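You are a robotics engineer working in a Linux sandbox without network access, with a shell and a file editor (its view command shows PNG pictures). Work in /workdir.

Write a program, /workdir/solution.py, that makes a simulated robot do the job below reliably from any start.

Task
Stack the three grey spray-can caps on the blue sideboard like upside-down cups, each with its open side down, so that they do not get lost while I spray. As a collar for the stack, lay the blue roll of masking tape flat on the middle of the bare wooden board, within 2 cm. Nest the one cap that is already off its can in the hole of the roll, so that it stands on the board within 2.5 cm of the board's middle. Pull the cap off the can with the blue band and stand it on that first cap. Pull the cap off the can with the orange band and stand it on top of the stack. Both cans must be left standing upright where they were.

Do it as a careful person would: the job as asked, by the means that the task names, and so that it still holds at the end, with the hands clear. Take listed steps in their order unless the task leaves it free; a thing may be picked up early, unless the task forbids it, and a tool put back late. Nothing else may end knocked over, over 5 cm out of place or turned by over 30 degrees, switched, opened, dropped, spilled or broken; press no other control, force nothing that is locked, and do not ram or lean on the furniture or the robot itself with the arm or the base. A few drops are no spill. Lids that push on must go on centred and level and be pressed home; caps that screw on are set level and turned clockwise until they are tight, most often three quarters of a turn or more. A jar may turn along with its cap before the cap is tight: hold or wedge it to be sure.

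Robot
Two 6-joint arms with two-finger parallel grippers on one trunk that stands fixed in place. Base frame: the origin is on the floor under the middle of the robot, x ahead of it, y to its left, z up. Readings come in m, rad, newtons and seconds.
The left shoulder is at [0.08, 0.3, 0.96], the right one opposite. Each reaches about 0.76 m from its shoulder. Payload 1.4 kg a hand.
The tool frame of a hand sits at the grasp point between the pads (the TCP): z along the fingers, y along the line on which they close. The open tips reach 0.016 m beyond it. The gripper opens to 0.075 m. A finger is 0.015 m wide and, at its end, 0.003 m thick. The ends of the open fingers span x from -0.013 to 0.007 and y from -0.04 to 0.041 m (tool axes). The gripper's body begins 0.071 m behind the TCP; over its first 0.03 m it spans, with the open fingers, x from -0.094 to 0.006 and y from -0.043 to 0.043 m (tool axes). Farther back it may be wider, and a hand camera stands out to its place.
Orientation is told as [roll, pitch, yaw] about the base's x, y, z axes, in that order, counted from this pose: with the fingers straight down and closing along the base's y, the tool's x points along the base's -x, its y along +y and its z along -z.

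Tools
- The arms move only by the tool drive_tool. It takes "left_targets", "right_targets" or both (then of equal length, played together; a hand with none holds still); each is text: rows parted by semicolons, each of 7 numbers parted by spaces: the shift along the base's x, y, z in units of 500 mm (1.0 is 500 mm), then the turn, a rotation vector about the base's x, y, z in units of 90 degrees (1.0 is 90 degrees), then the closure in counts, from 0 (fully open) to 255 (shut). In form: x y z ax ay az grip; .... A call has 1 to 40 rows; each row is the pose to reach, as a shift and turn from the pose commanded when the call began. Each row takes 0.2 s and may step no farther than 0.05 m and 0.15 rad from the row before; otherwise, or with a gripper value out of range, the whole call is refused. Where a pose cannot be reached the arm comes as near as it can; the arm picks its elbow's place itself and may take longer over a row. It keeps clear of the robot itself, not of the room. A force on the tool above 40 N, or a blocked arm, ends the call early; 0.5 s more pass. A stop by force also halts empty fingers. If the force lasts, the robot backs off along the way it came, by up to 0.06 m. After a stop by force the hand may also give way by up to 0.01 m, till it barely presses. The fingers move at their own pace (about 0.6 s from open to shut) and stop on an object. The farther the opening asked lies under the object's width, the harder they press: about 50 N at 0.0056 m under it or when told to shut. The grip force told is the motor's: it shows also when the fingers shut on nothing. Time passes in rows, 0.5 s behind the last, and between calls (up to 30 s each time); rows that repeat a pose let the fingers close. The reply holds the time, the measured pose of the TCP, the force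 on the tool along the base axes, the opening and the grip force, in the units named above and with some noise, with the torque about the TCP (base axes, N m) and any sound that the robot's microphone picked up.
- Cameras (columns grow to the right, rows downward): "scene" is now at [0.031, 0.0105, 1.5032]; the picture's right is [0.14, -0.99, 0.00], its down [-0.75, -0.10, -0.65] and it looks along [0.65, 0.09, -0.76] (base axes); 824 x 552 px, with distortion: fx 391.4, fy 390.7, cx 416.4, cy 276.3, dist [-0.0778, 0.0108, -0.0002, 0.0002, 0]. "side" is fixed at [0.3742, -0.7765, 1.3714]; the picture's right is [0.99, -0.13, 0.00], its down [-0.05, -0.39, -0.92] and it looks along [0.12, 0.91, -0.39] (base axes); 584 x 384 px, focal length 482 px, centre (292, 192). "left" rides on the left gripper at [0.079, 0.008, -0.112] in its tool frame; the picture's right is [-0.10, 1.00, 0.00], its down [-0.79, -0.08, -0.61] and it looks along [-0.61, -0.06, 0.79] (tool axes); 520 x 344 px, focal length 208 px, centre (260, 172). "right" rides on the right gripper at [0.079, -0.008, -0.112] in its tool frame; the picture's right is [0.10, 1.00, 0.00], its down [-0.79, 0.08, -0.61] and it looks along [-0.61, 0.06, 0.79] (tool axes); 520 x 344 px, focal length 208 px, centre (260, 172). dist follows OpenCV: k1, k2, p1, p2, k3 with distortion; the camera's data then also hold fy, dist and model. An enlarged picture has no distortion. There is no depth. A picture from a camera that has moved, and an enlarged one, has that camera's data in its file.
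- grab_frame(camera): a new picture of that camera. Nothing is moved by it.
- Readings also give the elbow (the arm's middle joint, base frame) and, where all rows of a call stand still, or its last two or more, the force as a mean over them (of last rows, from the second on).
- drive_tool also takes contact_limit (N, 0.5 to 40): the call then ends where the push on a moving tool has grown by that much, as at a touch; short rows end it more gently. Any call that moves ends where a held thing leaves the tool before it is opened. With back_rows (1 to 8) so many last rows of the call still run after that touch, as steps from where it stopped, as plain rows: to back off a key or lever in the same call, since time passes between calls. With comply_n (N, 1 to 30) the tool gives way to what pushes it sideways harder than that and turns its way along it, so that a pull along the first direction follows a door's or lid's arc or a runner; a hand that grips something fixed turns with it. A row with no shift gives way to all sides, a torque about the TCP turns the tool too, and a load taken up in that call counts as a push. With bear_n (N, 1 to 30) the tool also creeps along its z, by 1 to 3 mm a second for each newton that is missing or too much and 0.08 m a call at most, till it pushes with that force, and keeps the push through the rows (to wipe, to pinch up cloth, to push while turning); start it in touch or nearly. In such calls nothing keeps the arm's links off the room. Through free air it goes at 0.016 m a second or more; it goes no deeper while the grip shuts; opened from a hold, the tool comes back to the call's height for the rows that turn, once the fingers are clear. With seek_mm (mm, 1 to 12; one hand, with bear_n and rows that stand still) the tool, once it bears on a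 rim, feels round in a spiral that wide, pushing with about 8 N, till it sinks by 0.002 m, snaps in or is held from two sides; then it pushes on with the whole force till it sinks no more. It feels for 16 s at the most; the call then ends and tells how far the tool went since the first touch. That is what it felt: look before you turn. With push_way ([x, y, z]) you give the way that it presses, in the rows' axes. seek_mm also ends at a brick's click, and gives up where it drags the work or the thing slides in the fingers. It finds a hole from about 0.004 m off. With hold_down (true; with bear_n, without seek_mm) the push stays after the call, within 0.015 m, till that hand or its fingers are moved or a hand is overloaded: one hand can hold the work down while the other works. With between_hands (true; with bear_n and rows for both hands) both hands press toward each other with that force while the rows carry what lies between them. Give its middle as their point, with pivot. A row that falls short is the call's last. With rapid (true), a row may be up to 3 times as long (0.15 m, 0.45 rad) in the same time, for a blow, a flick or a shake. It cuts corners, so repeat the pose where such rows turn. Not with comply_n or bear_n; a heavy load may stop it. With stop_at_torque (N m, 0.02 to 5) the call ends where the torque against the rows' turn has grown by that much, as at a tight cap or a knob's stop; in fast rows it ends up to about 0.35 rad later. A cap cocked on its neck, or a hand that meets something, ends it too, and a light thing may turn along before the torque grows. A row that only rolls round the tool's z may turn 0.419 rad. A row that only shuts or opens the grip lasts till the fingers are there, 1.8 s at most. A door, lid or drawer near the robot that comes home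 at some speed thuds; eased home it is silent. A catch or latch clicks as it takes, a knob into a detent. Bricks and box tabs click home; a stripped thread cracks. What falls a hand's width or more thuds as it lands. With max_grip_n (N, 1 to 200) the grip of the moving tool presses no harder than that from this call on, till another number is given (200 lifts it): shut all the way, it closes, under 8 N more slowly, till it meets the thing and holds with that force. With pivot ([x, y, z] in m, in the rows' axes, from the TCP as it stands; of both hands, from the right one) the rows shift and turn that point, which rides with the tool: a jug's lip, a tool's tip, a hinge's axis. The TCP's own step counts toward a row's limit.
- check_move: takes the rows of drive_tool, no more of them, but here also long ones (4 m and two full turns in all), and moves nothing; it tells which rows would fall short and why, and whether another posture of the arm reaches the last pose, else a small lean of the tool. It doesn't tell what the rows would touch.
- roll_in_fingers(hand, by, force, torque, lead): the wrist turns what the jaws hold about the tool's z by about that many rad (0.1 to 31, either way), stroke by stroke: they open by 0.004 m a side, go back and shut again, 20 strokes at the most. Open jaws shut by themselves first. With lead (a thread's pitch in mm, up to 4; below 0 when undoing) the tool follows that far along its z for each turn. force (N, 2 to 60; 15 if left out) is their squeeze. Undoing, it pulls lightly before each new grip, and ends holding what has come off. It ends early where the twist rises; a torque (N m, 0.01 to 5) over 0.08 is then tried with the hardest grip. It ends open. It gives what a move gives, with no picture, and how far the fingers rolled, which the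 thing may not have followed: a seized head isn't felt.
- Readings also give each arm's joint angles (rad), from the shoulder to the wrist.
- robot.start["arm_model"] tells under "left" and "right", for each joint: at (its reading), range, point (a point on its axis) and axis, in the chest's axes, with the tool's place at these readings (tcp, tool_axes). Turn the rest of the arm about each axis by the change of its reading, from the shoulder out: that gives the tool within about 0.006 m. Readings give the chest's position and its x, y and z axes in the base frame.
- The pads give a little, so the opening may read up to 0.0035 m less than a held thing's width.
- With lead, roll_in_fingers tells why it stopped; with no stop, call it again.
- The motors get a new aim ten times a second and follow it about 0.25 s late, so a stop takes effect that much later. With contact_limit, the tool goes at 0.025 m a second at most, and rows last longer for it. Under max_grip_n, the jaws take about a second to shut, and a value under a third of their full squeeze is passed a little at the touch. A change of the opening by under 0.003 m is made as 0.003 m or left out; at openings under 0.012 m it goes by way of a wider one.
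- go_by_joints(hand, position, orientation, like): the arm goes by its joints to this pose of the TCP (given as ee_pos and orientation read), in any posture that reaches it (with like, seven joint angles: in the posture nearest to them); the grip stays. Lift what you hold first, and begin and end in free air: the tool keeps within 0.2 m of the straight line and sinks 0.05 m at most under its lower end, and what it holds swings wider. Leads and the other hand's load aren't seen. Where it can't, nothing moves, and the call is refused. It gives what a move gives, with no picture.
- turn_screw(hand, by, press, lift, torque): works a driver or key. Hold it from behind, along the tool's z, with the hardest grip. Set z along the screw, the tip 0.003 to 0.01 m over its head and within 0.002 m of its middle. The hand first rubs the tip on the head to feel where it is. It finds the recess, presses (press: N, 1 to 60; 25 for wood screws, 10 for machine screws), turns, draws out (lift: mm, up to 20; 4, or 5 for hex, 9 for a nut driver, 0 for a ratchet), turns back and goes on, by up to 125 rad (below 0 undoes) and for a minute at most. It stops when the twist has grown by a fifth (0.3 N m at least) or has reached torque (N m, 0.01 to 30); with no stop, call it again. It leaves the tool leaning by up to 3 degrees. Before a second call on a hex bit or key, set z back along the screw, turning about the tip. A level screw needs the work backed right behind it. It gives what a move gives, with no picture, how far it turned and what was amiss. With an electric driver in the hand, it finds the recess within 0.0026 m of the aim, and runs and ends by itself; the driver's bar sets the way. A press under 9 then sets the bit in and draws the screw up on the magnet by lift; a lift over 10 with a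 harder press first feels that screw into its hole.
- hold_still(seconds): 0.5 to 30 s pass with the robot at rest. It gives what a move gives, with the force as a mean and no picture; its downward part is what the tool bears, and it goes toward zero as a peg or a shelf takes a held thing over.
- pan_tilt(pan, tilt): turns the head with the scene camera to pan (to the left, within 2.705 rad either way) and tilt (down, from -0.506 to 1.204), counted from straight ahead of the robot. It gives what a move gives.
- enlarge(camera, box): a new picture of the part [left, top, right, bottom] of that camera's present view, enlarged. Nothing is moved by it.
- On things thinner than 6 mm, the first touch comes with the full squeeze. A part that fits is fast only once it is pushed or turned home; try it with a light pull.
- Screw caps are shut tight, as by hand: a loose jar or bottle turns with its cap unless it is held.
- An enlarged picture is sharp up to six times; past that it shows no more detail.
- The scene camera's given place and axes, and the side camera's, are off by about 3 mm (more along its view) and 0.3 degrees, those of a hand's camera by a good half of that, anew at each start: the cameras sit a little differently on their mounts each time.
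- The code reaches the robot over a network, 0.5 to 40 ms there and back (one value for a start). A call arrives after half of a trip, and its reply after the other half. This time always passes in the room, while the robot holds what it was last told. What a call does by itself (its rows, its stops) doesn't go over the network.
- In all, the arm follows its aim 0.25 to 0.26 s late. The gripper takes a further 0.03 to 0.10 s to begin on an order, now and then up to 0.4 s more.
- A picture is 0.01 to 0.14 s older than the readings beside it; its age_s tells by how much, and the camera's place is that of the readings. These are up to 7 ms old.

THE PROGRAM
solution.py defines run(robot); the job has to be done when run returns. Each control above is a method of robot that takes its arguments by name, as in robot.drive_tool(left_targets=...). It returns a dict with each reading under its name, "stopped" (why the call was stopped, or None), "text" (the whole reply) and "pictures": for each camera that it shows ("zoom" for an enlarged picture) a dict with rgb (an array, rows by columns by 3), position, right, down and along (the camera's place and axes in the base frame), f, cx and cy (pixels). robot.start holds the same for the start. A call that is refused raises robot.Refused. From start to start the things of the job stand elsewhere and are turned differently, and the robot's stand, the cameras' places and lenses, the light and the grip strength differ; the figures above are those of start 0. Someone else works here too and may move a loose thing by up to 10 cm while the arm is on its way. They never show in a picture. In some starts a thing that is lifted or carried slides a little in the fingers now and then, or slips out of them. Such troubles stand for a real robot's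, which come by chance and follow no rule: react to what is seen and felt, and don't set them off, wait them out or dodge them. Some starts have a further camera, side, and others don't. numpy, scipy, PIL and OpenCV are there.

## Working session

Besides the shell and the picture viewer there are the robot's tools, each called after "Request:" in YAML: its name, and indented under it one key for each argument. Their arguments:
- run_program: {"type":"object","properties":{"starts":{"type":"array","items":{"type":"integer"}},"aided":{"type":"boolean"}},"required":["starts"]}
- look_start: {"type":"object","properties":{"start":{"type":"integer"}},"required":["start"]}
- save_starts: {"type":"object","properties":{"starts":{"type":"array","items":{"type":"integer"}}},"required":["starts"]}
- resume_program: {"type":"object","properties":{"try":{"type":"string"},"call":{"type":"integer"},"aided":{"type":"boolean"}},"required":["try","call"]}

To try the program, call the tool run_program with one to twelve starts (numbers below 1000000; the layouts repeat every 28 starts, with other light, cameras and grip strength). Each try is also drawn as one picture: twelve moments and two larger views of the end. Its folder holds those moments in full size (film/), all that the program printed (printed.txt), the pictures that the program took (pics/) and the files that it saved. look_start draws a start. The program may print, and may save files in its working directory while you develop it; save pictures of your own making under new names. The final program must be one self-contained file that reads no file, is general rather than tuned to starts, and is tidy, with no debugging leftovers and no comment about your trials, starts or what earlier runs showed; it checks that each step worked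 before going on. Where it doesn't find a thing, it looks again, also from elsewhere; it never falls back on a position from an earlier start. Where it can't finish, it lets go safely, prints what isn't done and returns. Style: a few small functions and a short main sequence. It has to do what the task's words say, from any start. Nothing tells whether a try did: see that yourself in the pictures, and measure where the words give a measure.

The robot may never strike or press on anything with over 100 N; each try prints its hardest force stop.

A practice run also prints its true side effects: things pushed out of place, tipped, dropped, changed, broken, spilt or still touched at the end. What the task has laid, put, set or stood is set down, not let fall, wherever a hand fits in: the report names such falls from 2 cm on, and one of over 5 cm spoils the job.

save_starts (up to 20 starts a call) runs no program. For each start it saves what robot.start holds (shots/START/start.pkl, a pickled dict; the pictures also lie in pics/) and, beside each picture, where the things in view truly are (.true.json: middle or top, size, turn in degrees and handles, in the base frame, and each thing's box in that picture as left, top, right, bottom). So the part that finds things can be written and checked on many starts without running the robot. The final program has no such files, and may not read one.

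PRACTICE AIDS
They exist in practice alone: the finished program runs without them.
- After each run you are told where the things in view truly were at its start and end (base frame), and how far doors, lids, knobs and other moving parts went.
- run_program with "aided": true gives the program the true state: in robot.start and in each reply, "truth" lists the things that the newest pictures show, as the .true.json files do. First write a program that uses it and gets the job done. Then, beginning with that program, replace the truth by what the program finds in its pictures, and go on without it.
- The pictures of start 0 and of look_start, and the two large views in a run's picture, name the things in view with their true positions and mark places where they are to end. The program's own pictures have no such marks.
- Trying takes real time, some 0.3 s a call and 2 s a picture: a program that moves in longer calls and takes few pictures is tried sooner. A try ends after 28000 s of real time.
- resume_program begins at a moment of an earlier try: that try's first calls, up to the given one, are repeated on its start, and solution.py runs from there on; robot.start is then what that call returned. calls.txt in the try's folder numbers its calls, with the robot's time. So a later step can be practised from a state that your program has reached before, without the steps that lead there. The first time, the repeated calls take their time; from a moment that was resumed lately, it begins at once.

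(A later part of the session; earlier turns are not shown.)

View /workdir/runs/072_start813/film.png

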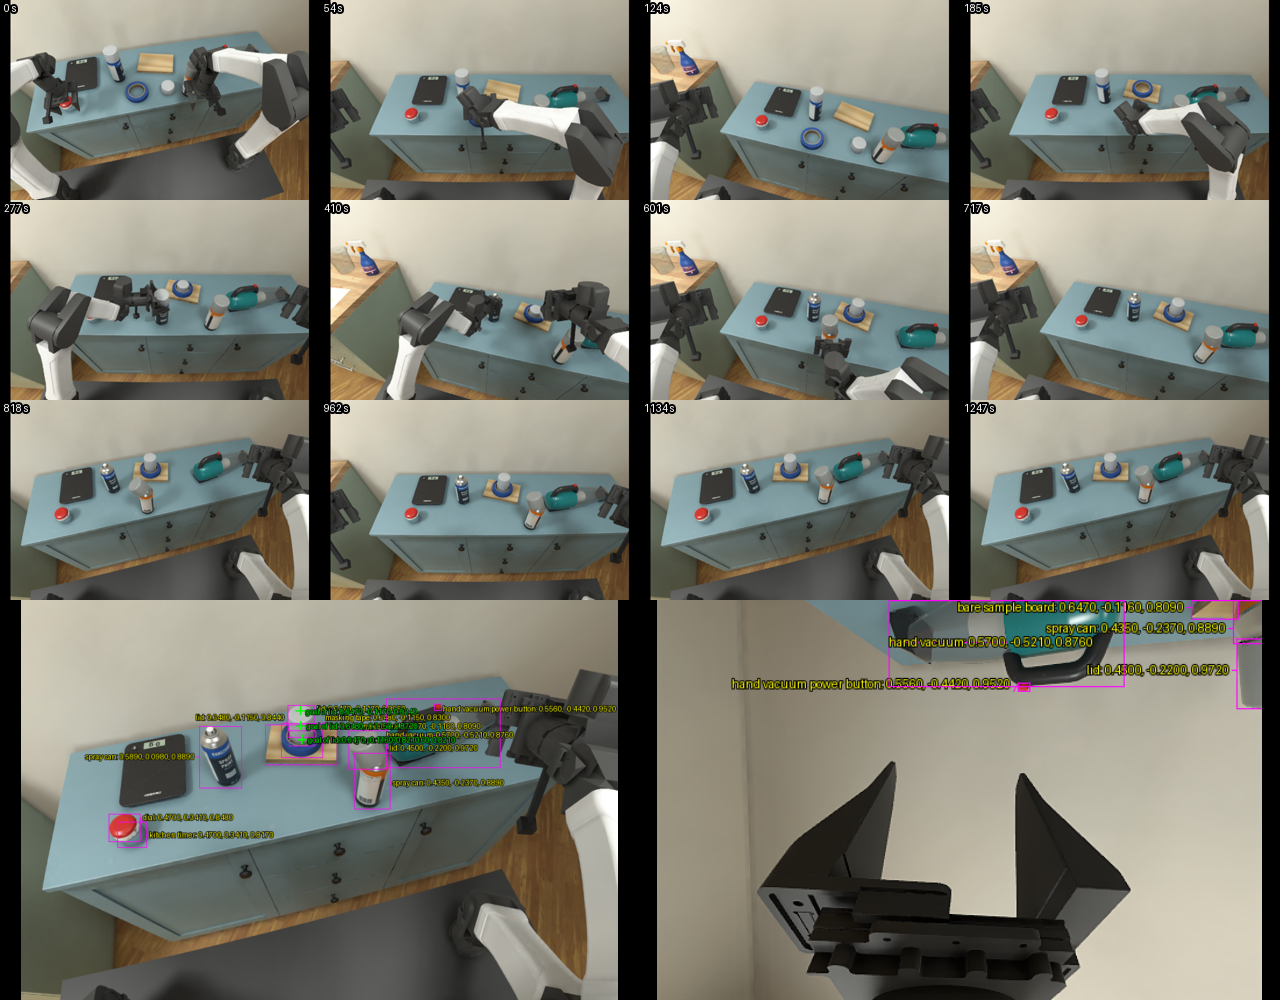

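View /tmp/ends.png

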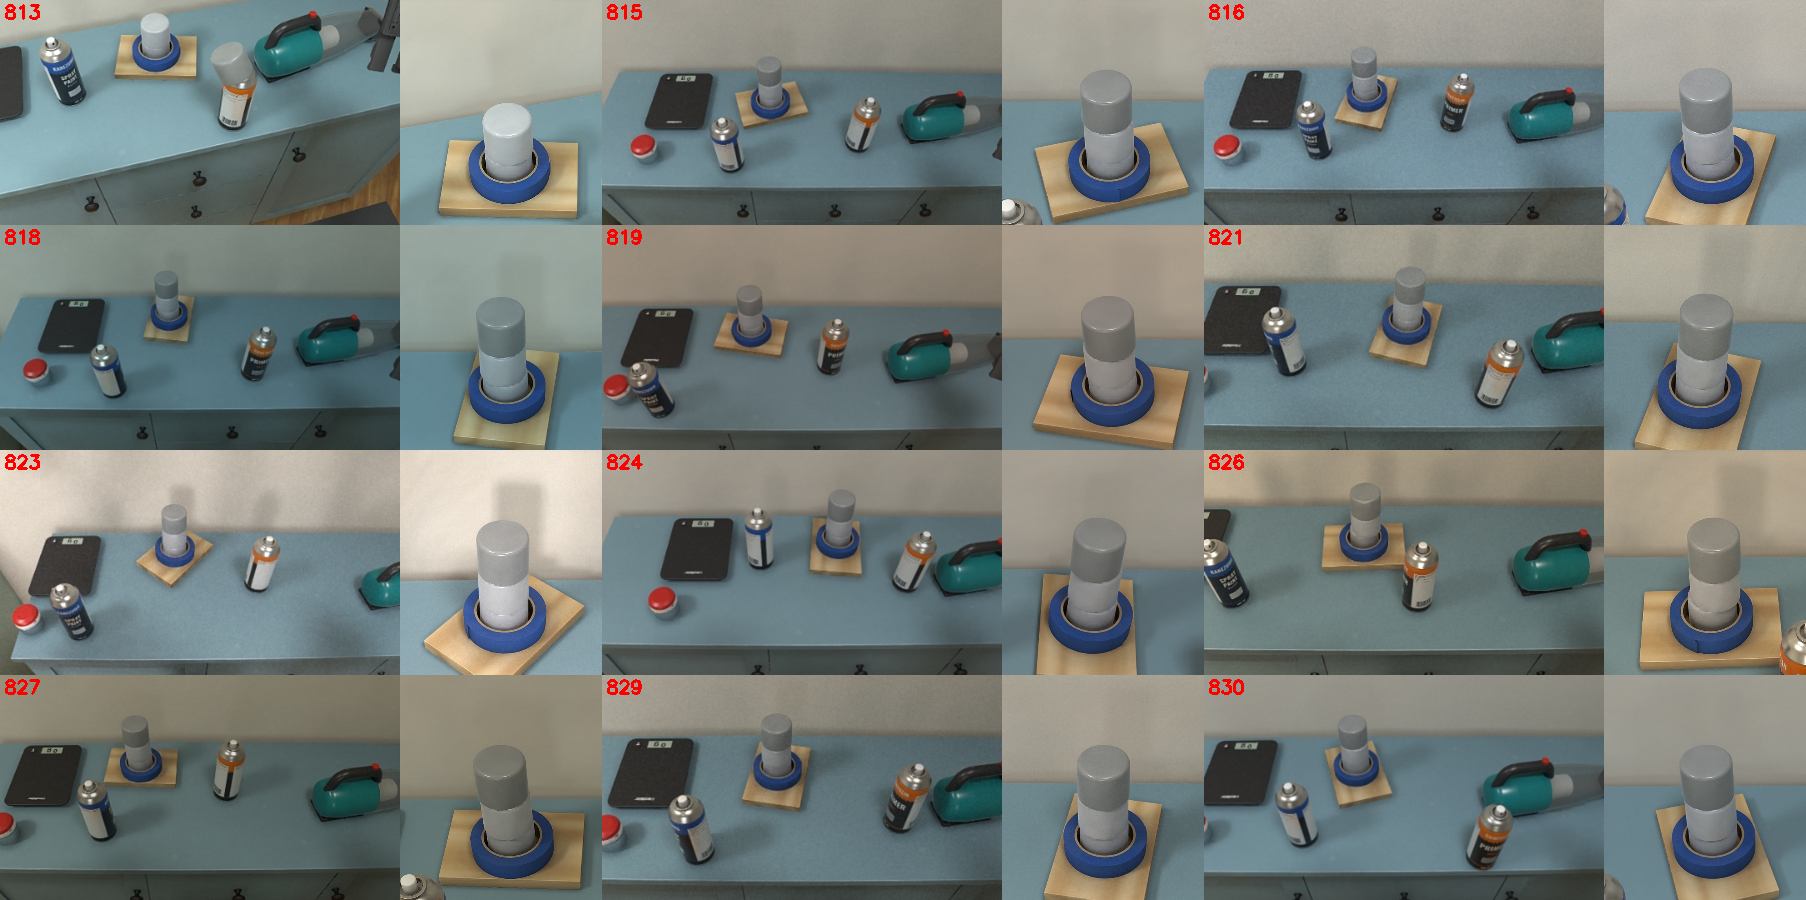

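```bash
cd /workdir && cat parts/a_geo.py parts/b_vision.py
```

```text
from contextlib import suppress
from itertools import product

import cv2
import numpy as np
from scipy.spatial.transform import Rotation

UP = np.array([0.0, 0.0, 1.0])
FLIP = np.diag([-1.0, 1, -1])
TABLE = 0.80
CAP_R, CAP_H = 0.033, 0.0512
CAN_RIM, CAN_H = 0.1474, 0.179
TAPE_R, TAPE_H = 0.056, 0.025
BOARD_HALF, BOARD_H, BEVEL = np.array([0.095, 0.065]), 0.018, 0.0005
OPEN = 0.075


class Trouble(Exception):
    """A step did not go as planned."""


# ---------------------------------------------------------------- geometry

def norm(v):
    return np.linalg.norm(v, axis=-1)


def unit(v):
    return v / np.maximum(norm(v), 1e-9)[..., None]


def dot(a, b):
    return (a * b).sum(-1, keepdims=True)


def flat(v):
    return v * np.array([1.0, 1.0, 0.0])


def clipped(v, most):
    return unit(v) * min(norm(v), most)


def turn(vector):
    return Rotation.from_rotvec(vector.reshape(-1, 3)).as_matrix().reshape(vector.shape + (3,))


def rotvec(matrix):
    return Rotation.from_matrix(matrix).as_rotvec()


def swing(a, b):
    """The least turn that takes the direction a to b."""
    axis = np.cross(a, b)
    return turn(unit(axis) * np.arctan2(norm(axis), a @ b))


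def tool_axes(yaw, tilt):
    """Tool axes (columns): fingers close level, point along yaw, raised from straight down by tilt."""
    yaw, tilt = np.broadcast_arrays(yaw, tilt)
    c, s, ct, st = np.cos(yaw), np.sin(yaw), np.cos(tilt), np.sin(tilt)
    return np.stack([np.stack([-c * ct, -s * ct, -st], -1), np.stack([-s, c, 0 * c], -1),
                     np.stack([c * st, s * st, -ct], -1)], -1)


class Pose:
    """A place and three axes; the arrays may hold many poses."""

    def __init__(self, p=(0, 0, 0), R=np.eye(3)):
        self.p, self.R = np.asarray(p, float), R

    def __mul__(self, other):
        return Pose(self.p + (self.R @ other.p[..., None])[..., 0], self.R @ other.R)

    def __add__(self, shift):
        return Pose(self.p + shift, self.R)

    def __getitem__(self, i):
        return Pose(self.p[i], self.R[i])

    def inverse(self):
        return Pose(-self.R.T @ self.p, self.R.T)

    def apply(self, points):
        return self.p[..., None, :] + points @ np.swapaxes(self.R, -1, -2)

    def toward(self, other, shares):
        shares = np.asarray(shares)[:, None]
        return Pose(self.p + shares * (other.p - self.p), turn(shares * rotvec(other.R @ self.R.T)) @ self.R)


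def ring(radius, height, n=72):
    a = np.arange(n) * 2 * np.pi / n
    return np.c_[radius * np.cos(a), radius * np.sin(a), np.full(n, height)]


def lathe(profile):
    return np.vstack([ring(radius, height) for radius, height in profile])


# ---------------------------------------------------------------- seeing

class Shape:
    """A convex body over its foot, with circles round its side (belts) and on its ends (mouths), or a set of wires.

    Only what lies between the heights shown counts; collar is where the roll lies round or under a cap."""

    def __init__(self, hull, belts=(), mouths=(), wires=(), shown=(-1, 1), collar=None):
        self.hull, self.belts, self.mouths, self.wires = hull, belts, mouths, wires
        self.shown, self.collar = shown, collar
        self.radius, self.height = norm(hull[:, :2]).max(), hull[:, 2].max()
        self.middle = np.clip(shown, 0, self.height).mean() * UP

    def post(self, foot):
        """The body as an upright cylinder: x, y, radius and top."""
        return np.array([[*foot[:2], self.radius, foot[2] + self.height]])

    def bottom(self, pose):
        return pose.apply(self.hull)[:, 2].min()

    def hides(self, points, eye):
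        """Which points lie in or behind the body, taken as a round post; all are counted from its foot."""
        rays = points - eye
        enter = np.maximum((self.height - eye[2]) / np.minimum(rays[:, 2:], -1e-6), 0)
        nearest = np.clip(-dot(flat(rays), eye) / dot(flat(rays), rays), enter, 1)
        return (enter[:, 0] < 1) & (norm(flat(eye + nearest * rays)) < self.radius + 0.002)


def tipped(quarters):
    """A cap's own frame, counted from the spot that it rests on, after quarter turns that tip its top toward x."""
    R = turn(np.array([0, quarters * np.pi / 2, 0]))
    pose = Pose(-flat(R @ CAP.middle), R)
    return pose + -CAP.bottom(pose) * UP


CAP_PROFILE = [(0.0327, 0)] + [(0.0276 + 0.0046 * np.cos(a), CAP_H - 0.0046 * (1 - np.sin(a)))
                               for a in np.radians([0, 30, 60, 90])]
CAP = Shape(lathe(CAP_PROFILE))
CAPS = [CAP] + [Shape(pose.apply(CAP.hull), mouths=[(0.0318, pose * Pose(R=FLIP))]) for pose in map(tipped, (1, 2, 3))]
UPTURNED, LYING = CAPS[2:]
CAP_TOP = Shape(CAP.hull, shown=(0.012, 1))
CAN = Shape(lathe([(0.0325, 0)] + [(r, z + CAN_RIM) for r, z in CAP_PROFILE]), belts=[(0.0327, CAN_RIM)])
BARE_CAN = Shape(lathe([(0.0325, 0), (0.0325, CAN_RIM), (0.008, CAN_H)]))
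CAN_BODY = Shape(CAN.hull, shown=(-1, CAN_RIM - 0.004))
CAN_TOP = Shape(CAN.hull, CAN.belts, shown=(CAN_RIM - 0.01, 1))
BARE_TOP = Shape(lathe([(0.0325, 0), (0.0325, CAN_RIM)]), shown=(CAN_RIM - 0.05, 1))
CANS = (CAN, BARE_CAN)
TAPE = Shape(lathe([(TAPE_R, 0), (TAPE_R, TAPE_H)]), mouths=[(0.041, Pose(TAPE_H * UP))])
BOARD = Shape(np.array(list(product(*np.outer(BOARD_HALF - BEVEL, (-1, 1)), (BEVEL, BOARD_H - BEVEL)))))
FINGER_EDGES = [[(-0.0371, 0, -0.03), (-0.0135, 0, 0.006)], [(0.0075, 0.0019, 0.013), (0.0075, 0.0053, -0.006)],
                [(0.0075, 0.0077, -0.016), (0.0075, 0.0178, -0.04)]]
FINGER_WIRES = [np.add(edge, [0, OPEN / 2, 0]) * [1, way, 1] for edge in FINGER_EDGES for way in (-1, 1)]
FINGERS = Shape(np.vstack(FINGER_WIRES), wires=FINGER_WIRES)


class View:
    """A picture with its camera; moved is a known correction of the camera's place."""

    def __init__(self, reply, moved=Pose()):
        picture, = reply["pictures"].values()
        axes = np.array([picture["right"], picture["down"], picture["along"]], float).T
        self.camera = moved * Pose(picture["position"], axes)
        self.f = np.array([picture["f"], picture.get("fy", picture["f"])])
        self.centre = np.array([picture["cx"], picture["cy"]])
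        self.dist = picture.get("dist", np.zeros(5))
        self.rgb = np.asarray(picture["rgb"])
        self.size = np.array(self.rgb.shape[1::-1])
        lab = cv2.cvtColor(self.rgb.astype(np.float32) / 255, cv2.COLOR_RGB2Lab)
        self.lab = cv2.GaussianBlur(lab * np.float32([1, 2, 2]), (0, 0), 1.0)
        self.screens = []

    def project(self, points):
        d = (points - self.camera.p) @ self.camera.R
        q = np.clip(d[..., :2] / np.maximum(d[..., 2:], 0.01), -4, 4)
        r2 = np.minimum(dot(q, q), 2.5)
        return q * (1 + self.dist[0] * r2 + self.dist[1] * r2 ** 2) * self.f + self.centre

    def read(self, image, pixels):
        """Values of an image of this view's size at any array of pixels."""
        at = (pixels - 0.5).astype(np.float32).reshape(-1, pixels.shape[-2], 2)
        values = np.concatenate([cv2.remap(image, at[i:i + 30000], None, cv2.INTER_LINEAR,
                                           borderMode=cv2.BORDER_REPLICATE) for i in range(0, len(at), 30000)])
        return values.reshape(pixels.shape[:-1] + image.shape[2:])

    def lightness(self, points, percentiles=50):
        return np.percentile(self.read(self.lab, self.project(points))[:, 0], percentiles)

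    def silhouette(self, points, grow=2):
        mask = np.zeros(self.rgb.shape[:2], np.uint8)
        cv2.fillConvexPoly(mask, cv2.convexHull(self.project(points).astype(np.int32)), 1)
        return cv2.dilate(mask, np.ones((2 * grow + 1,) * 2, np.uint8))

    def screen(self, corners, covers=lambda points: True):
        """Notes a convex body that hides what it overlaps in the picture."""
        mask = self.silhouette(corners)
        self.screens.append(lambda points: (self.read(mask, self.project(points)) > 0) & covers(points))

    def screen_by(self, shape, pose):
        """Notes an upright round thing, which hides what lies in it or behind it."""
        self.screens.append(lambda points: shape.hides(points - pose.p, self.camera.p - pose.p))

    def shows(self, points):
        pixels = self.project(points)
        seen = ((pixels > 4) & (pixels < self.size - 4)).all(-1)
        for hides in self.screens:
            seen &= ~hides(points)
        return seen

    def grain(self):
        """The direction of edges as cosine and sine of twice the angle; short where there is no edge."""
        gx, gy = (cv2.Sobel(self.lab, -1, *order) / 8 for order in ((1, 0), (0, 1)))
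        xx, yy, xy = (cv2.GaussianBlur((a * b).sum(2), (0, 0), 0.8) for a, b in ((gx, gx), (gy, gy), (gx, gy)))
        return np.dstack([xx - yy, 2 * xy]) / (xx + yy + 1.0)[..., None]


def resample(view, pose, loop, step):
    """Evenly spaced points on a closed line of a body, with the line's normals in the picture."""
    loop = np.vstack([loop, loop[:1]])
    pixels = view.project(pose.apply(loop))
    length = np.r_[0, np.cumsum(norm(np.diff(pixels, axis=0)) + 1e-9)]
    at = np.arange(step / 2, length[-1], step)
    i = np.searchsorted(length, at) - 1
    depth = np.maximum((pose.apply(loop) - view.camera.p) @ view.camera.R[:, 2], 0.01)
    a, b = (length[i + 1] - at) / depth[i], (at - length[i]) / depth[i + 1]
    points = (a[:, None] * loop[i] + b[:, None] * loop[i + 1]) / (a + b)[:, None]
    return points, unit(pixels[i + 1] - pixels[i])[:, ::-1] * [1, -1]


def outline(view, shape, pose, step=3):
    """The points of a body at which the view should show an edge, and the edge's normals."""
    eye = pose.inverse().apply(view.camera.p[None])[0]
    order = cv2.convexHull(view.project(pose.apply(shape.hull)).astype(np.float32), returnPoints=False)[:, 0]
    parts = [resample(view, pose, loop, step) for loop in shape.wires or [shape.hull[order]]]
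    parts += [resample(view, pose, end.apply(ring(r, 0)), step) for r, end in shape.mouths
              if (eye - end.p) @ end.R[:, 2] > 0.01]
    for r, z in shape.belts:
        points, normals = resample(view, pose, ring(r, z), step)
        near = points[:, :2] @ eye[:2] > 1.5 * r * r
        parts.append((points[near], normals[near]))
    points, normals = (np.vstack(part) for part in zip(*parts))
    seen = view.shows(pose.apply(points)) & (points[:, 2] > shape.shown[0]) & (points[:, 2] < shape.shown[1])
    if shape.collar is None:
        return points[seen], normals[seen]
    seen &= ~TAPE.hides(points - shape.collar, eye - shape.collar)
    more, more_normals = outline(view, TAPE, pose * Pose(shape.collar), step)
    clear = ~shape.hides(more + shape.collar, eye)
    return np.vstack([points[seen], more[clear] + shape.collar]), np.vstack([normals[seen], more_normals[clear]])


def doubled(normals):
    return np.c_[normals[:, 0] ** 2 - normals[:, 1] ** 2, 2 * normals[:, 0] * normals[:, 1]]


def find_edges(view, pixels, normals, reach):
    """How far along each normal the best edge lies, and how strong it is."""
    s = np.arange(-reach - 1, reach + 1.01, 0.5)
    colours = view.read(view.lab, pixels[:, None] + s[:, None] * normals[:, None])
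    slope, s = norm(colours[:, 4:] - colours[:, :-4]), s[2:-2]
    peak = np.zeros_like(slope)
    peak[:, 1:-1] = (slope[:, 1:-1] >= slope[:, :-2]) & (slope[:, 1:-1] >= slope[:, 2:])
    worth = peak * slope / (slope + 4) * np.exp(-(s / reach) ** 2)
    k, i = np.clip(worth.argmax(1), 1, len(s) - 2), np.arange(len(pixels))
    a, b, c = slope[i, k - 1], slope[i, k], slope[i, k + 1]
    return s[k] + 0.25 * np.clip((a - c) / np.minimum(a - 2 * b + c, -1e-6), -2, 2), b * peak[i, k]


def nudge(shape, pose, change):
    """The pose after a shift and a turn about the body's middle."""
    R = turn(change[3:]) @ pose.R
    return Pose(pose.p + change[:3] + (pose.R - R) @ shape.middle, R)


def refine(view, shape, guess, doubt, shift):
    """Draws the shifted outline onto the nearest edges; doubt is how unsure each of the six freedoms is."""
    change = np.r_[shift, 0, 0, 0] / doubt
    for reach in (6, 5, 4, 3, 3, 2, 2):
        points, normals = outline(view, shape, nudge(shape, guess, change * doubt))
        if len(points) < 20:
            break

        def along_normals(x):
            return dot(view.project(nudge(shape, guess, x * doubt).apply(points)), normals)[:, 0]

        pixels = view.project(nudge(shape, guess, change * doubt).apply(points))
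        gaps, strength = find_edges(view, pixels, normals, reach)
        J = np.array([(along_normals(change + 0.01 * e) - along_normals(change)) / 0.01 for e in np.eye(6)]).T
        step = np.zeros(6)
        for _ in range(4):
            weight = strength ** 2 / (strength ** 2 + 6) / (1 + ((gaps - J @ step) / (reach / 4)) ** 2)
            step = np.linalg.solve(J.T @ (J * weight[:, None]) + np.eye(6), J.T @ (weight * gaps) - change)
        change += step
    return nudge(shape, guess, change * doubt)


def agreement(view, shape, pose, grain):
    """The share of the outline that lies on edges of the right direction."""
    points, normals = outline(view, shape, pose)
    if len(points) < 30:
        return 0.0
    pixels = view.project(pose.apply(points))
    gaps, strength = find_edges(view, pixels, normals, 3)
    parallel = dot(view.read(grain, pixels), doubled(normals))[:, 0]
    return np.mean((abs(gaps) < 1.2) & (strength > 1.5) & (parallel > 0.25))


def fit(view, shape, guess, doubt, shifts=np.zeros((1, 3))):
    """The pose of a body near a guess and how well it agrees with the picture; shifts are tried first."""
    def worth(result):
        return result[1] - 4 * norm(result[0].p - guess.p)

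    grain = view.grain()
    points, normals = outline(view, shape, guess, step=6)
    if len(points) < 15:
        return guess, 0.0
    points = guess.apply(points).astype(np.float32)
    score = np.concatenate([(view.read(grain, view.project(points + some[:, None])) * doubled(normals)).sum((1, 2))
                            for some in np.array_split(shifts, len(shifts) // 3000 + 1)])
    score = score / len(points) - 2 * norm(shifts)
    found = []
    for _ in range(4):
        shift = shifts[score.argmax()]
        score[norm(shifts - shift) < 0.006] = -np.inf
        pose = refine(view, shape, guess, np.array(doubt), shift)
        found.append((pose, agreement(view, shape, pose, grain)))
        if worth(found[-1]) > 0.85 or np.isinf(score).all():
            break
    return max(found, key=worth)


def best_fit(fits):
    return max(fits, key=lambda result: result[1])


def lattice(axes, spans, steps):
    """Shifts within a span each way along the given axes."""
    grid = np.meshgrid(*[np.arange(-round(span / step), round(span / step) + 1) * step
                         for span, step in zip(spans, steps)])
    return np.stack(grid, -1).reshape(-1, len(spans)) @ np.array(axes, float)
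```

```bash
cd /workdir && cat parts/c_survey.py; sed -n 460,490p runs/072_start813/calls.txt | tr '\n' ';'; ls runs/072_start813/pics | grep -v json | tr '\n' ' ' | cut -c1-5000
```

```text
# ---------------------------------------------------------------- finding the things

# Colours as log(red / green) and log(blue / green) beyond those of the sideboard's top, and their spread.
COLOURS = {"top": (0, 0, 0.07), "grey": (0.18, -0.05, 0.06), "wood": (0.34, -0.36, 0.1),
           "blue": (-0.17, 0.45, 0.2), "orange": (0.75, -0.9, 0.3)}
ALONG_TOP = [[1, 0, 0], [0, 1, 0]]
NEARBY = lattice(ALONG_TOP, [0.026, 0.02], [0.001, 0.001])
SLIDING = [0.01, 0.01, 0.001, 1e-6, 1e-6, 1e-6]
TURNING = [0.01, 0.01, 0.001, 1e-6, 1e-6, 0.15]
TILTING = [0.01, 0.01, 0.001, 0.15, 0.15, 1e-6]
FREE = [0.02, 0.02, 0.02, 0.06, 0.06, 0.06]
STEADY = [0.02, 0.02, 0.02, 0.005, 0.005, 1e-6]
UNTURNED = [0.02, 0.02, 0.02, 1e-6, 1e-6, 1e-6]


def colour_maps(view):
    log = np.log(cv2.GaussianBlur(view.rgb.astype(np.float32), (0, 0), 0.7) + 4)
    tone = np.dstack([log[..., 0] - log[..., 1], log[..., 2] - log[..., 1], log[..., 1]])
    middle = lattice(ALONG_TOP, [0.12, 0.3], [0.01, 0.01]) + [0.55, 0, TABLE]
    tone -= np.median(view.read(tone, view.project(middle)), 0)
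    maps = {name: np.exp(-0.5 * (norm(tone[..., :2] - np.float32([a, b])) / spread) ** 2)
            for name, (a, b, spread) in COLOURS.items()}
    maps["grey"] *= tone[..., 2] > -0.55
    maps["vivid"] = np.float32(abs(tone[..., 0] - COLOURS["grey"][0]) > 0.45)
    return maps


def front(radius, heights):
    """Points on the side of a round thing that faces the robot."""
    return np.vstack([ring(radius, z, 12)[4:9] for z in heights])


def rectangle(half, height):
    share = np.linspace(-1, 1, 5)
    return np.array([[*(half * corner), height] for s in share for corner in ((s, 1), (s, -1), (1, s), (-1, s))])


def probes_for(name):
    """Where a thing shows a colour, and where it does not: (points, colour, shown)."""
    if name == "board":
        return [(rectangle(BOARD_HALF - 0.008, BOARD_H), "wood", True),
                (rectangle(BOARD_HALF + 0.025, BOARD_H), "wood", False)]
    if name == "tape":
        return [(ring(0.049, TAPE_H, 16), "blue", True), (ring(0.025, TAPE_H, 8), "blue", False),
                (ring(0.08, TAPE_H, 12), "blue", False)]
    if name == "cap":
        return [(np.vstack([ring(0.024, CAP_H, 8), front(CAP_R, [0.012, 0.03])]), "grey", True),
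                (ring(0.065, CAP_H / 2, 12), "grey", False)]
    return [(front(CAP_R, [CAN_RIM - 0.006]), name, True), (front(CAP_R, [CAN_RIM + 0.012]), name, False),
            (front(0.028, [0.01, 0.05, 0.09]), "top", False), (front(0.05, [0]), "top", True)]


def is_propped(thing):
    return thing.R[2, 2] < np.cos(0.1)


def is_upturned(view, cap):
    """A cap that stands the wrong way up shows its inside, which is unevenly lit and darker than its wall."""
    top = cap.apply(lathe([(radius, CAP_H) for radius in (0.008, 0.016, 0.023)]))
    if view.shows(top).mean() < 0.5:
        return False
    dark, middle, bright = view.lightness(top[view.shows(top)], [10, 50, 90])
    return middle < 0.9 * view.lightness(cap.apply(front(CAP_R, [0.03, 0.04]))) and bright - dark > 0.15 * middle


class World:
    """What the head camera has shown of the things on the sideboard."""

    def __init__(self, robot):
        self.robot, self.mount = robot, Pose()
        self.board = self.tape = self.front = None
        self.cans, self.capped, self.loose, self.stack, self.clutter, self.lost = {}, {}, {}, [], [], []
        self.homes, self.lay_bys, self.searched, self.has_bearings, self.attempt = {}, {}, set(), False, 0

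    def glance(self):
        """A new picture of the whole top; the head turns elsewhere after each setback."""
        pan, tilt = [(0, 0.9), (0.25, 0.8), (-0.25, 1.0)][self.attempt % 3]
        self.robot.pan_tilt(pan=pan, tilt=tilt)
        self.view = View(self.robot.grab_frame(camera="scene"), self.mount)
        self.maps = colour_maps(self.view)
        self.unexplained = (self.maps["top"] < 0.1).astype(np.uint8)

    def close_up(self, shape, pose):
        pixels = self.view.project(pose.apply(shape.hull))
        width = max(1.5 * np.ptp(pixels[:, 0]), 2.2 * np.ptp(pixels[:, 1]), 190)
        half = np.minimum([width / 2, width / 3], self.view.size / 2)
        middle = np.clip((pixels.min(0) + pixels.max(0)) / 2, half, self.view.size - half)
        box = [int(v) for v in np.r_[middle - half, middle + half]]
        return View(self.robot.enlarge(camera="scene", box=box), self.mount)

    def calibrate(self):
        """Finds from the roll's size in the picture how far the head's camera is off in height."""
        self.glance()
        for guess in self.candidates("tape", 1):
            seen, match = fit(self.close_up(TAPE, guess), TAPE, guess, UNTURNED, NEARBY)
            if match > 0.9:
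                self.mount += (guess.p - seen.p)[2] * UP

    def share(self, colour, points):
        """How much of a set of points shows a colour."""
        return self.view.read(self.maps[colour], self.view.project(points)).mean(-1)

    def ground(self, places):
        """The given places, set on the sideboard or on the board."""
        places = flat(places) + TABLE * UP
        if self.board is not None:
            on_board = (abs((places - self.board.p) @ self.board.R)[..., :2] < BOARD_HALF).all(-1)
            places = places + on_board[..., None] * BOARD_H * UP
        return places

    def candidates(self, name, count=4):
        """The poses at which the picture's colours suit a thing best."""
        step, yaws = (0.01, np.arange(0, np.pi, 0.13)) if name == "board" else (0.005, [0])
        places = lattice(ALONG_TOP, [0.26, 0.55], [step, step]) + [0.55, 0, TABLE]
        places = places if name == "board" else self.ground(places)
        score = np.ones((len(places), len(yaws)))
        for i, yaw in enumerate(yaws):
            for points, colour, shown in probes_for(name):
                share = self.share(colour, places[:, None] + points @ turn(yaw * UP).T)
                score[:, i] *= share if shown else 1 - share
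        for _ in range(count):
            i, j = np.unravel_index(score.argmax(), score.shape)
            if score[i, j] < 0.12:
                return
            score[norm(places - places[i]) < 0.04] = 0
            yield Pose(places[i], turn(yaws[j] * UP))

    def can_shape(self, name):
        return CAN if self.capped[name] else BARE_CAN

    def bodies(self):
        known = [(TAPE, self.tape)] if self.tape else []
        known += [(self.can_shape(name), can) for name, can in self.cans.items()]
        return known + [(CAP, cap) for cap in self.stack] + [(shape, cap) for cap, shape in self.loose.items()]

    def remove(self, thing):
        """Notes that a hand has taken up the roll or a cap."""
        self.loose.pop(thing, None)
        self.stack = [cap for cap in self.stack if cap is not thing]
        self.tape = None if thing is self.tape else self.tape

    def screen(self, view, shape, pose):
        """Leaves out of a view what other things hide of a thing."""
        for other, place in self.bodies():
            apart = shape is BOARD or norm(flat(place.p - pose.p)) > 0.025
            if apart or (shape.collar is None and (shape is TAPE) != (other is TAPE)):
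                view.screen_by(other, place)

    def measure(self, shape, guess, doubt=SLIDING, view=None):
        """Fits a thing in an enlarged picture; its lowest point stays at the height guessed."""
        view = view or self.close_up(shape, guess)
        view.screens = []
        self.screen(view, shape, guess)
        pose, match = fit(view, shape, guess, doubt, NEARBY)
        ray = pose.p + shape.middle - view.camera.p
        return pose + ray * (shape.bottom(guess) - shape.bottom(pose)) / ray[2], match

    def erase(self, shape, pose):
        """Takes the colours of a thing that is accounted for out of the search."""
        rest = 1 - self.view.silhouette(pose.apply(shape.hull))
        for colour in ("grey", "blue", "orange"):
            self.maps[colour] *= rest
        self.unexplained &= rest

    def find_board(self):
        for guess in [self.board] * bool(self.board) + list(self.candidates("board")):
            view, fits = self.close_up(BOARD, guess), []
            for yaw in (0, 0.07, -0.07, 0.14, -0.14):
                fits.append(self.measure(BOARD, guess * Pose(R=turn(yaw * UP)), TURNING, view))
                if fits[-1][1] > 0.8:
                    break
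            board, match = best_fit(fits)
            if match > 0.6:
                self.board = board
                return
        self.lost.append("the board")

    def find_tape(self):
        """The roll lies flat or, if it has fallen on an edge, propped on that."""
        for guess in list(self.candidates("tape")) + [self.tape] * bool(self.tape):
            view = self.close_up(TAPE, guess)
            fits = [self.measure(TAPE, guess, view=view)]
            if fits[0][1] < 0.8 and not self.stack:
                for lean in ring(0.22, 0, 6):
                    propped = Pose(flat(guess.p) + (TABLE + TAPE_R * norm(lean)) * UP, turn(lean))
                    tape, match = self.measure(TAPE, propped, TILTING, view)
                    fits.append((tape, match - 0.12 if is_propped(tape) else 0))
            tape, match = best_fit(fits)
            if match > 0.55:
                self.tape = tape
                return self.find_stack()
        self.lost.append("the roll")

    def find_can(self, name):
        self.cans.pop(name, None)
        for guess in self.candidates(name):
            view = self.close_up(CAN, guess)
            can, match = self.measure(CAN_BODY, guess, view=view)
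            if match > 0.5:
                cap, match = self.measure(CAP, can + CAN_RIM * UP, view=view)
                self.capped[name] = match > 0.6
                self.cans[name] = cap + -CAN_RIM * UP if self.capped[name] else can
                return self.erase(self.can_shape(name), can)
        self.lost.append(f"the can with the {name} band")

    def find_stack(self):
        """The caps that stand in the roll, from the lowest up; only the top cap shows its whole outline."""
        self.stack, best = [], 0
        view = self.close_up(CAN, self.tape)
        tops = [self.measure(CAP_TOP, self.tape + level * CAP_H * UP, view=view) for level in range(3)]
        for level, (top, match) in enumerate(tops):
            grey = self.share("grey", top.apply(ring(0.015, CAP_H, 12)))
            centred = norm(flat(top.p - self.tape.p)) < 0.012 + 0.008 * level
            if centred and grey > 0.15 and match > max(0.42 if level else 0.72, best - 0.1):
                self.stack, best = [top + below * CAP_H * UP for below in range(-level, 1)], match
        self.erase(TAPE, self.tape)
        for cap in self.stack:
            self.erase(CAP, cap)
        self.loose = {self.stack.pop(): UPTURNED} if self.stack and is_upturned(view, self.stack[-1]) else {}

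    def lacks_cap(self):
        return len(self.stack) + len(self.loose) + sum(self.capped.values()) < 3

    def measure_cap(self, guess):
        """A loose cap's pose, match and shape: it stands either way up or, after a fall, lies on its side."""
        view = self.close_up(CAP, guess)
        cap, match = self.measure(CAP, guess, view=view)
        fits = [(cap, match, UPTURNED if is_upturned(view, cap) else CAP)]
        for yaw in np.arange(0, 2 * np.pi, np.pi / 12) if match < 0.85 else []:
            cap, match = self.measure(LYING, guess * Pose(R=turn(yaw * UP)), TURNING, view)
            fits.append((cap, match - 0.15 if match > 0.8 else 0, LYING))
        return best_fit(fits)

    def find_loose(self):
        """The caps that are neither stacked nor on a can."""
        for guess in self.candidates("cap") if self.lacks_cap() else []:
            cap, match, shape = self.measure_cap(guess)
            if match > 0.55 and self.share("vivid", cap.apply(ring(0.015, CAP_H, 12))) < 0.3:
                self.loose[cap] = shape
                self.erase(shape, cap)
                return self.find_loose()

    def find_clutter(self):
        """Posts for whatever else is there: coloured things as high as the picture allows, plain patches flat."""
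        self.erase(BOARD, self.board)
        self.front = min(thing.p[0] for thing in [self.tape, *self.loose, *self.cans.values()])
        places = lattice(ALONG_TOP, [0.24, 0.54], [0.03, 0.03]) + [0.54, 0, TABLE]
        places = places[(places[:, 0] > self.front - 0.03) & (places[:, 0] < self.board.p[0])]
        column = np.arange(0.005, 0.17, 0.015)[:, None] * UP
        solid = cv2.morphologyEx(self.unexplained, cv2.MORPH_OPEN, np.ones((5, 5), np.uint8))
        pixels = self.view.project(places[:, None] + column)
        filled = np.cumprod(self.view.read(solid, pixels), 1)
        vivid = (filled * self.view.read(self.maps["vivid"], pixels)).max(1) > 0.5
        heights = np.where(vivid, 0.015 * filled.sum(1), 0.02 * filled[:, 0])
        self.clutter = [(*place[:2], 0.02, TABLE + height) for place, height in zip(places, heights) if height > 0]

    def survey(self):
        """Finds all things anew, and notes which are lost."""
        self.glance()
        self.lost = []
        self.find_board()
        self.find_tape()
        self.find_can("orange")
        self.find_can("blue")
        self.find_loose()
        if not self.lost and self.front is None:
            self.find_clutter()

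    def is_bare(self, places):
        """Whether the picture shows nothing but the sideboard's top round these places."""
        around = places[:, None] + lathe([(0.03, 0), (0.065, 0)])
        return self.view.read(self.maps["top"], self.view.project(around)).min(1) > 0.1

    def posts(self, without=()):
        """All things as upright cylinders (x, y, radius, top), but for those that stand at the given poses."""
        posts = [shape.post(pose.p)[0] for shape, pose in self.bodies()
                 if not any(norm(pose.p - other.p) < 1e-6 for other in without)]
        tiles = self.board.apply(lattice(ALONG_TOP, [0.06, 0.03], [0.06, 0.03]))
        return np.array(posts + [(*tile[:2], 0.042, TABLE + BOARD_H) for tile in tiles] + self.clutter)

460 527.1 s drive_tool;461 527.8 s drive_tool;462 528.5 s drive_tool;463 528.5 s grab_frame;464 530.1 s drive_tool;465 530.8 s drive_tool;466 531.6 s drive_tool;467 532.3 s drive_tool;468 533.1 s drive_tool;469 533.8 s drive_tool;470 534.6 s drive_tool;471 535.4 s drive_tool;472 537.7 s drive_tool;473 540.0 s drive_tool;474 542.9 s drive_tool;475 544.1 s drive_tool;476 545.3 s drive_tool;477 547.8 s drive_tool;478 548.6 s drive_tool;479 549.3 s drive_tool;480 550.0 s drive_tool;481 550.8 s drive_tool;482 551.7 s drive_tool;483 552.6 s drive_tool;484 555.5 s drive_tool;485 562.3 s drive_tool;486 569.2 s drive_tool;487 570.4 s pan_tilt;488 570.4 s grab_frame;489 571.2 s enlarge;490 571.5 s enlarge;000_left.png 000_right.png 000_scene.png 000_side.png 002_left.png 003_right.png 006_scene.png 007_zoom.png 009_scene.png 010_zoom.png 011_zoom.png 012_zoom.png 013_zoom.png 014_zoom.png 015_zoom.png 018_left.png 020_left.png 023_left.png 025_left.png 030_right.png 032_right.png 035_right.png 037_right.png 041_scene.png 042_zoom.png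 043_zoom.png 044_zoom.png 045_zoom.png 046_zoom.png 047_zoom.png 049_scene.png 050_zoom.png 051_zoom.png 052_zoom.png 053_zoom.png 054_zoom.png 055_zoom.png 058_right.png 062_scene.png 063_zoom.png 064_zoom.png 065_zoom.png 066_zoom.png 067_zoom.png 068_zoom.png 071_right.png 074_right.png 077_right.png 080_right.png 083_right.png 091_scene.png 092_zoom.png 093_zoom.png 094_zoom.png 095_zoom.png 096_zoom.png 097_zoom.png 100_right.png 107_right.png 110_right.png 113_right.png 116_right.png 118_right.png 119_right.png 123_right.png 124_right.png 140_scene.png 141_zoom.png 142_zoom.png 143_zoom.png 144_zoom.png 145_zoom.png 146_zoom.png 148_right.png 153_right.png 163_right.png 167_right.png 169_right.png 172_right.png 174_right.png 175_right.png 178_right.png 179_right.png 183_right.png 184_right.png 192_right.png 193_right.png 212_scene.png 213_zoom.png 214_zoom.png 215_zoom.png 216_zoom.png 217_zoom.png 220_left.png 228_left.png 238_left.png 268_scene.png 269_zoom.png 270_zoom.png 271_zoom.png 272_zoom.png 273_zoom.png 275_left.png 281_left.png 285_left.png 324_right.png 327_right.png 331_right.png 337_right.png 344_right.png 356_right.png 388_right.png 389_right.png 393_right.png 394_right.png 401_right.png 402_right.png 415_right.png 416_right.png 420_right.png 421_right.png 433_scene.png 434_zoom.png 435_zoom.png 436_zoom.png 437_zoom.png 438_zoom.png 440_right.png 444_right.png 448_right.png 477_left.png 481_left.png 492_left.png 500_left.png 526_scene.png 527_zoom.png 528_zoom.png 529_zoom.png 530_zoom.png 531_zoom.png 532_zoom.png 533_zoom.png 534_zoom.png 535_zoom.png 537_right.png 545_right.png 551_right.png 563_right.png 602_scene.png 603_zoom.png 604_zoom.png 605_zoom.png 606_zoom.png 607_zoom.png 608_zoom.png 609_zoom.png 610_zoom.png 611_zoom.png 613_scene.png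 614_zoom.png 615_zoom.png 616_zoom.png 617_zoom.png 618_zoom.png 619_zoom.png 620_zoom.png 621_zoom.png 622_zoom.png 624_left.png 627_right.png 631_right.png 637_right.png 640_right.png 674_scene.png 675_zoom.png 676_zoom.png 677_zoom.png 678_zoom.png 679_zoom.png 680_zoom.png 681_zoom.png 682_zoom.png 683_zoom.png 685_scene.png 686_zoom.png 687_zoom.png 688_zoom.png 689_zoom.png 690_zoom.png 691_zoom.png 692_zoom.png 693_zoom.png 694_zoom.png 696_left.png 699_scene.png 700_zoom.png 701_zoom.png 702_zoom.png 703_zoom.png 704_zoom.png 705_zoom.png 706_zoom.png 707_zoom.png 708_zoom.png 710_left.png 713_scene.png 714_zoom.png 715_zoom.png 716_zoom.png 717_zoom.png 718_zoom.png 719_zoom.png 720_zoom.png 721_zoom.png 722_zoom.png 724_left.png 727_scene.png 728_zoom.png 729_zoom.png 730_zoom.png 731_zoom.png 732_zoom.png 733_zoom.png 734_zoom.png 735_zoom.png 736_zoom.png 738_right.png 741_right.png 744_right.png 747_right.png 782_scene.png 783_zoom.png 784_zoom.png 785_zoom.png 786_zoom.png 787_zoom.png 788_zoom.png 789_zoom.png 790_zoom.png 791_zoom.png 793_scene.png 794_zoom.png 795_zoom.png 796_zoom.png 797_zoom.png 798_zoom.png 799_zoom.png 800_zoom.png 801_zoom.png 802_zoom.png 804_left.png 807_scene.png 808_zoom.png 809_zoom.png 810_zoom.png 811_zoom.png 812_zoom.png 813_zoom.png 814_zoom.png 815_zoom.png 816_zoom.png 818_left.png 821_scene.png 822_zoom.png 823_zoom.png 824_zoom.png 825_zoom.png 826_zoom.png 827_zoom.png 828_zoom.png 829_zoom.png 830_zoom.png 832_left.png 835_scene.png 836_zoom.png 837_zoom.png 838_zoom.png 839_zoom.png 840_zoom.png 841_zoom.png 842_zoom.png 843_zoom.png 844_zoom.png 846_left.png 849_scene.png 850_zoom.png 851_zoom.png 852_zoom.png 853_zoom.png 854_zoom.png 855_zoom.png 856_zoom.png 857_zoom.png 858_zoom.png 860_left.png 863_scene.png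 864_zoom.png 865_zoom.png 866_zoom.png 867_zoom.png 868_zoom.png 869_zoom.png 870_zoom.png 871_zoom.png 872_zoom.png 874_left.png 877_scene.png 878_zoom.png 879_zoom.png 880_zoom.png 881_zoom.png 882_zoom.png 883_zoom.png 884_zoom.png 885_zoom.png 886_zoom.png 888_left.png 891_scene.png 892_zoom.png 893_zoom.png 894_zoom.png 895_zoom.png 896_zoom.png 897_zoom.png 898_zoom.png 899_zoom.png 900_zoom.png 902_left.png 
```

```bash
cd /workdir && python3 - <<'EOF'
import cv2,numpy as np
d='runs/072_start813/pics/'
fs=['477_left','481_left','492_left','500_left','448_right','526_scene','530_zoom','531_zoom','537_right','545_right','551_right','563_right','606_zoom','617_zoom','678_zoom','689_zoom']
ims=[]
for f in fs:
    im=cv2.resize(cv2.imread(d+f+'.png'),(450,300));cv2.putText(im,f,(5,20),0,0.6,(0,0,255),2);ims.append(im)
cv2.imwrite('/tmp/m.png',np.vstack([np.hstack(ims[i:i+4]) for i in range(0,16,4)]))
EOF
ls runs/066_start6; grep -n "pull_apart" runs/066_start6/log.txt
```

```text
calls.txt
film.png
fits
log.txt
printed.txt
solution.py
557:#316 451s > pull_apart left right
712:#445 616s > pull_apart right left
```

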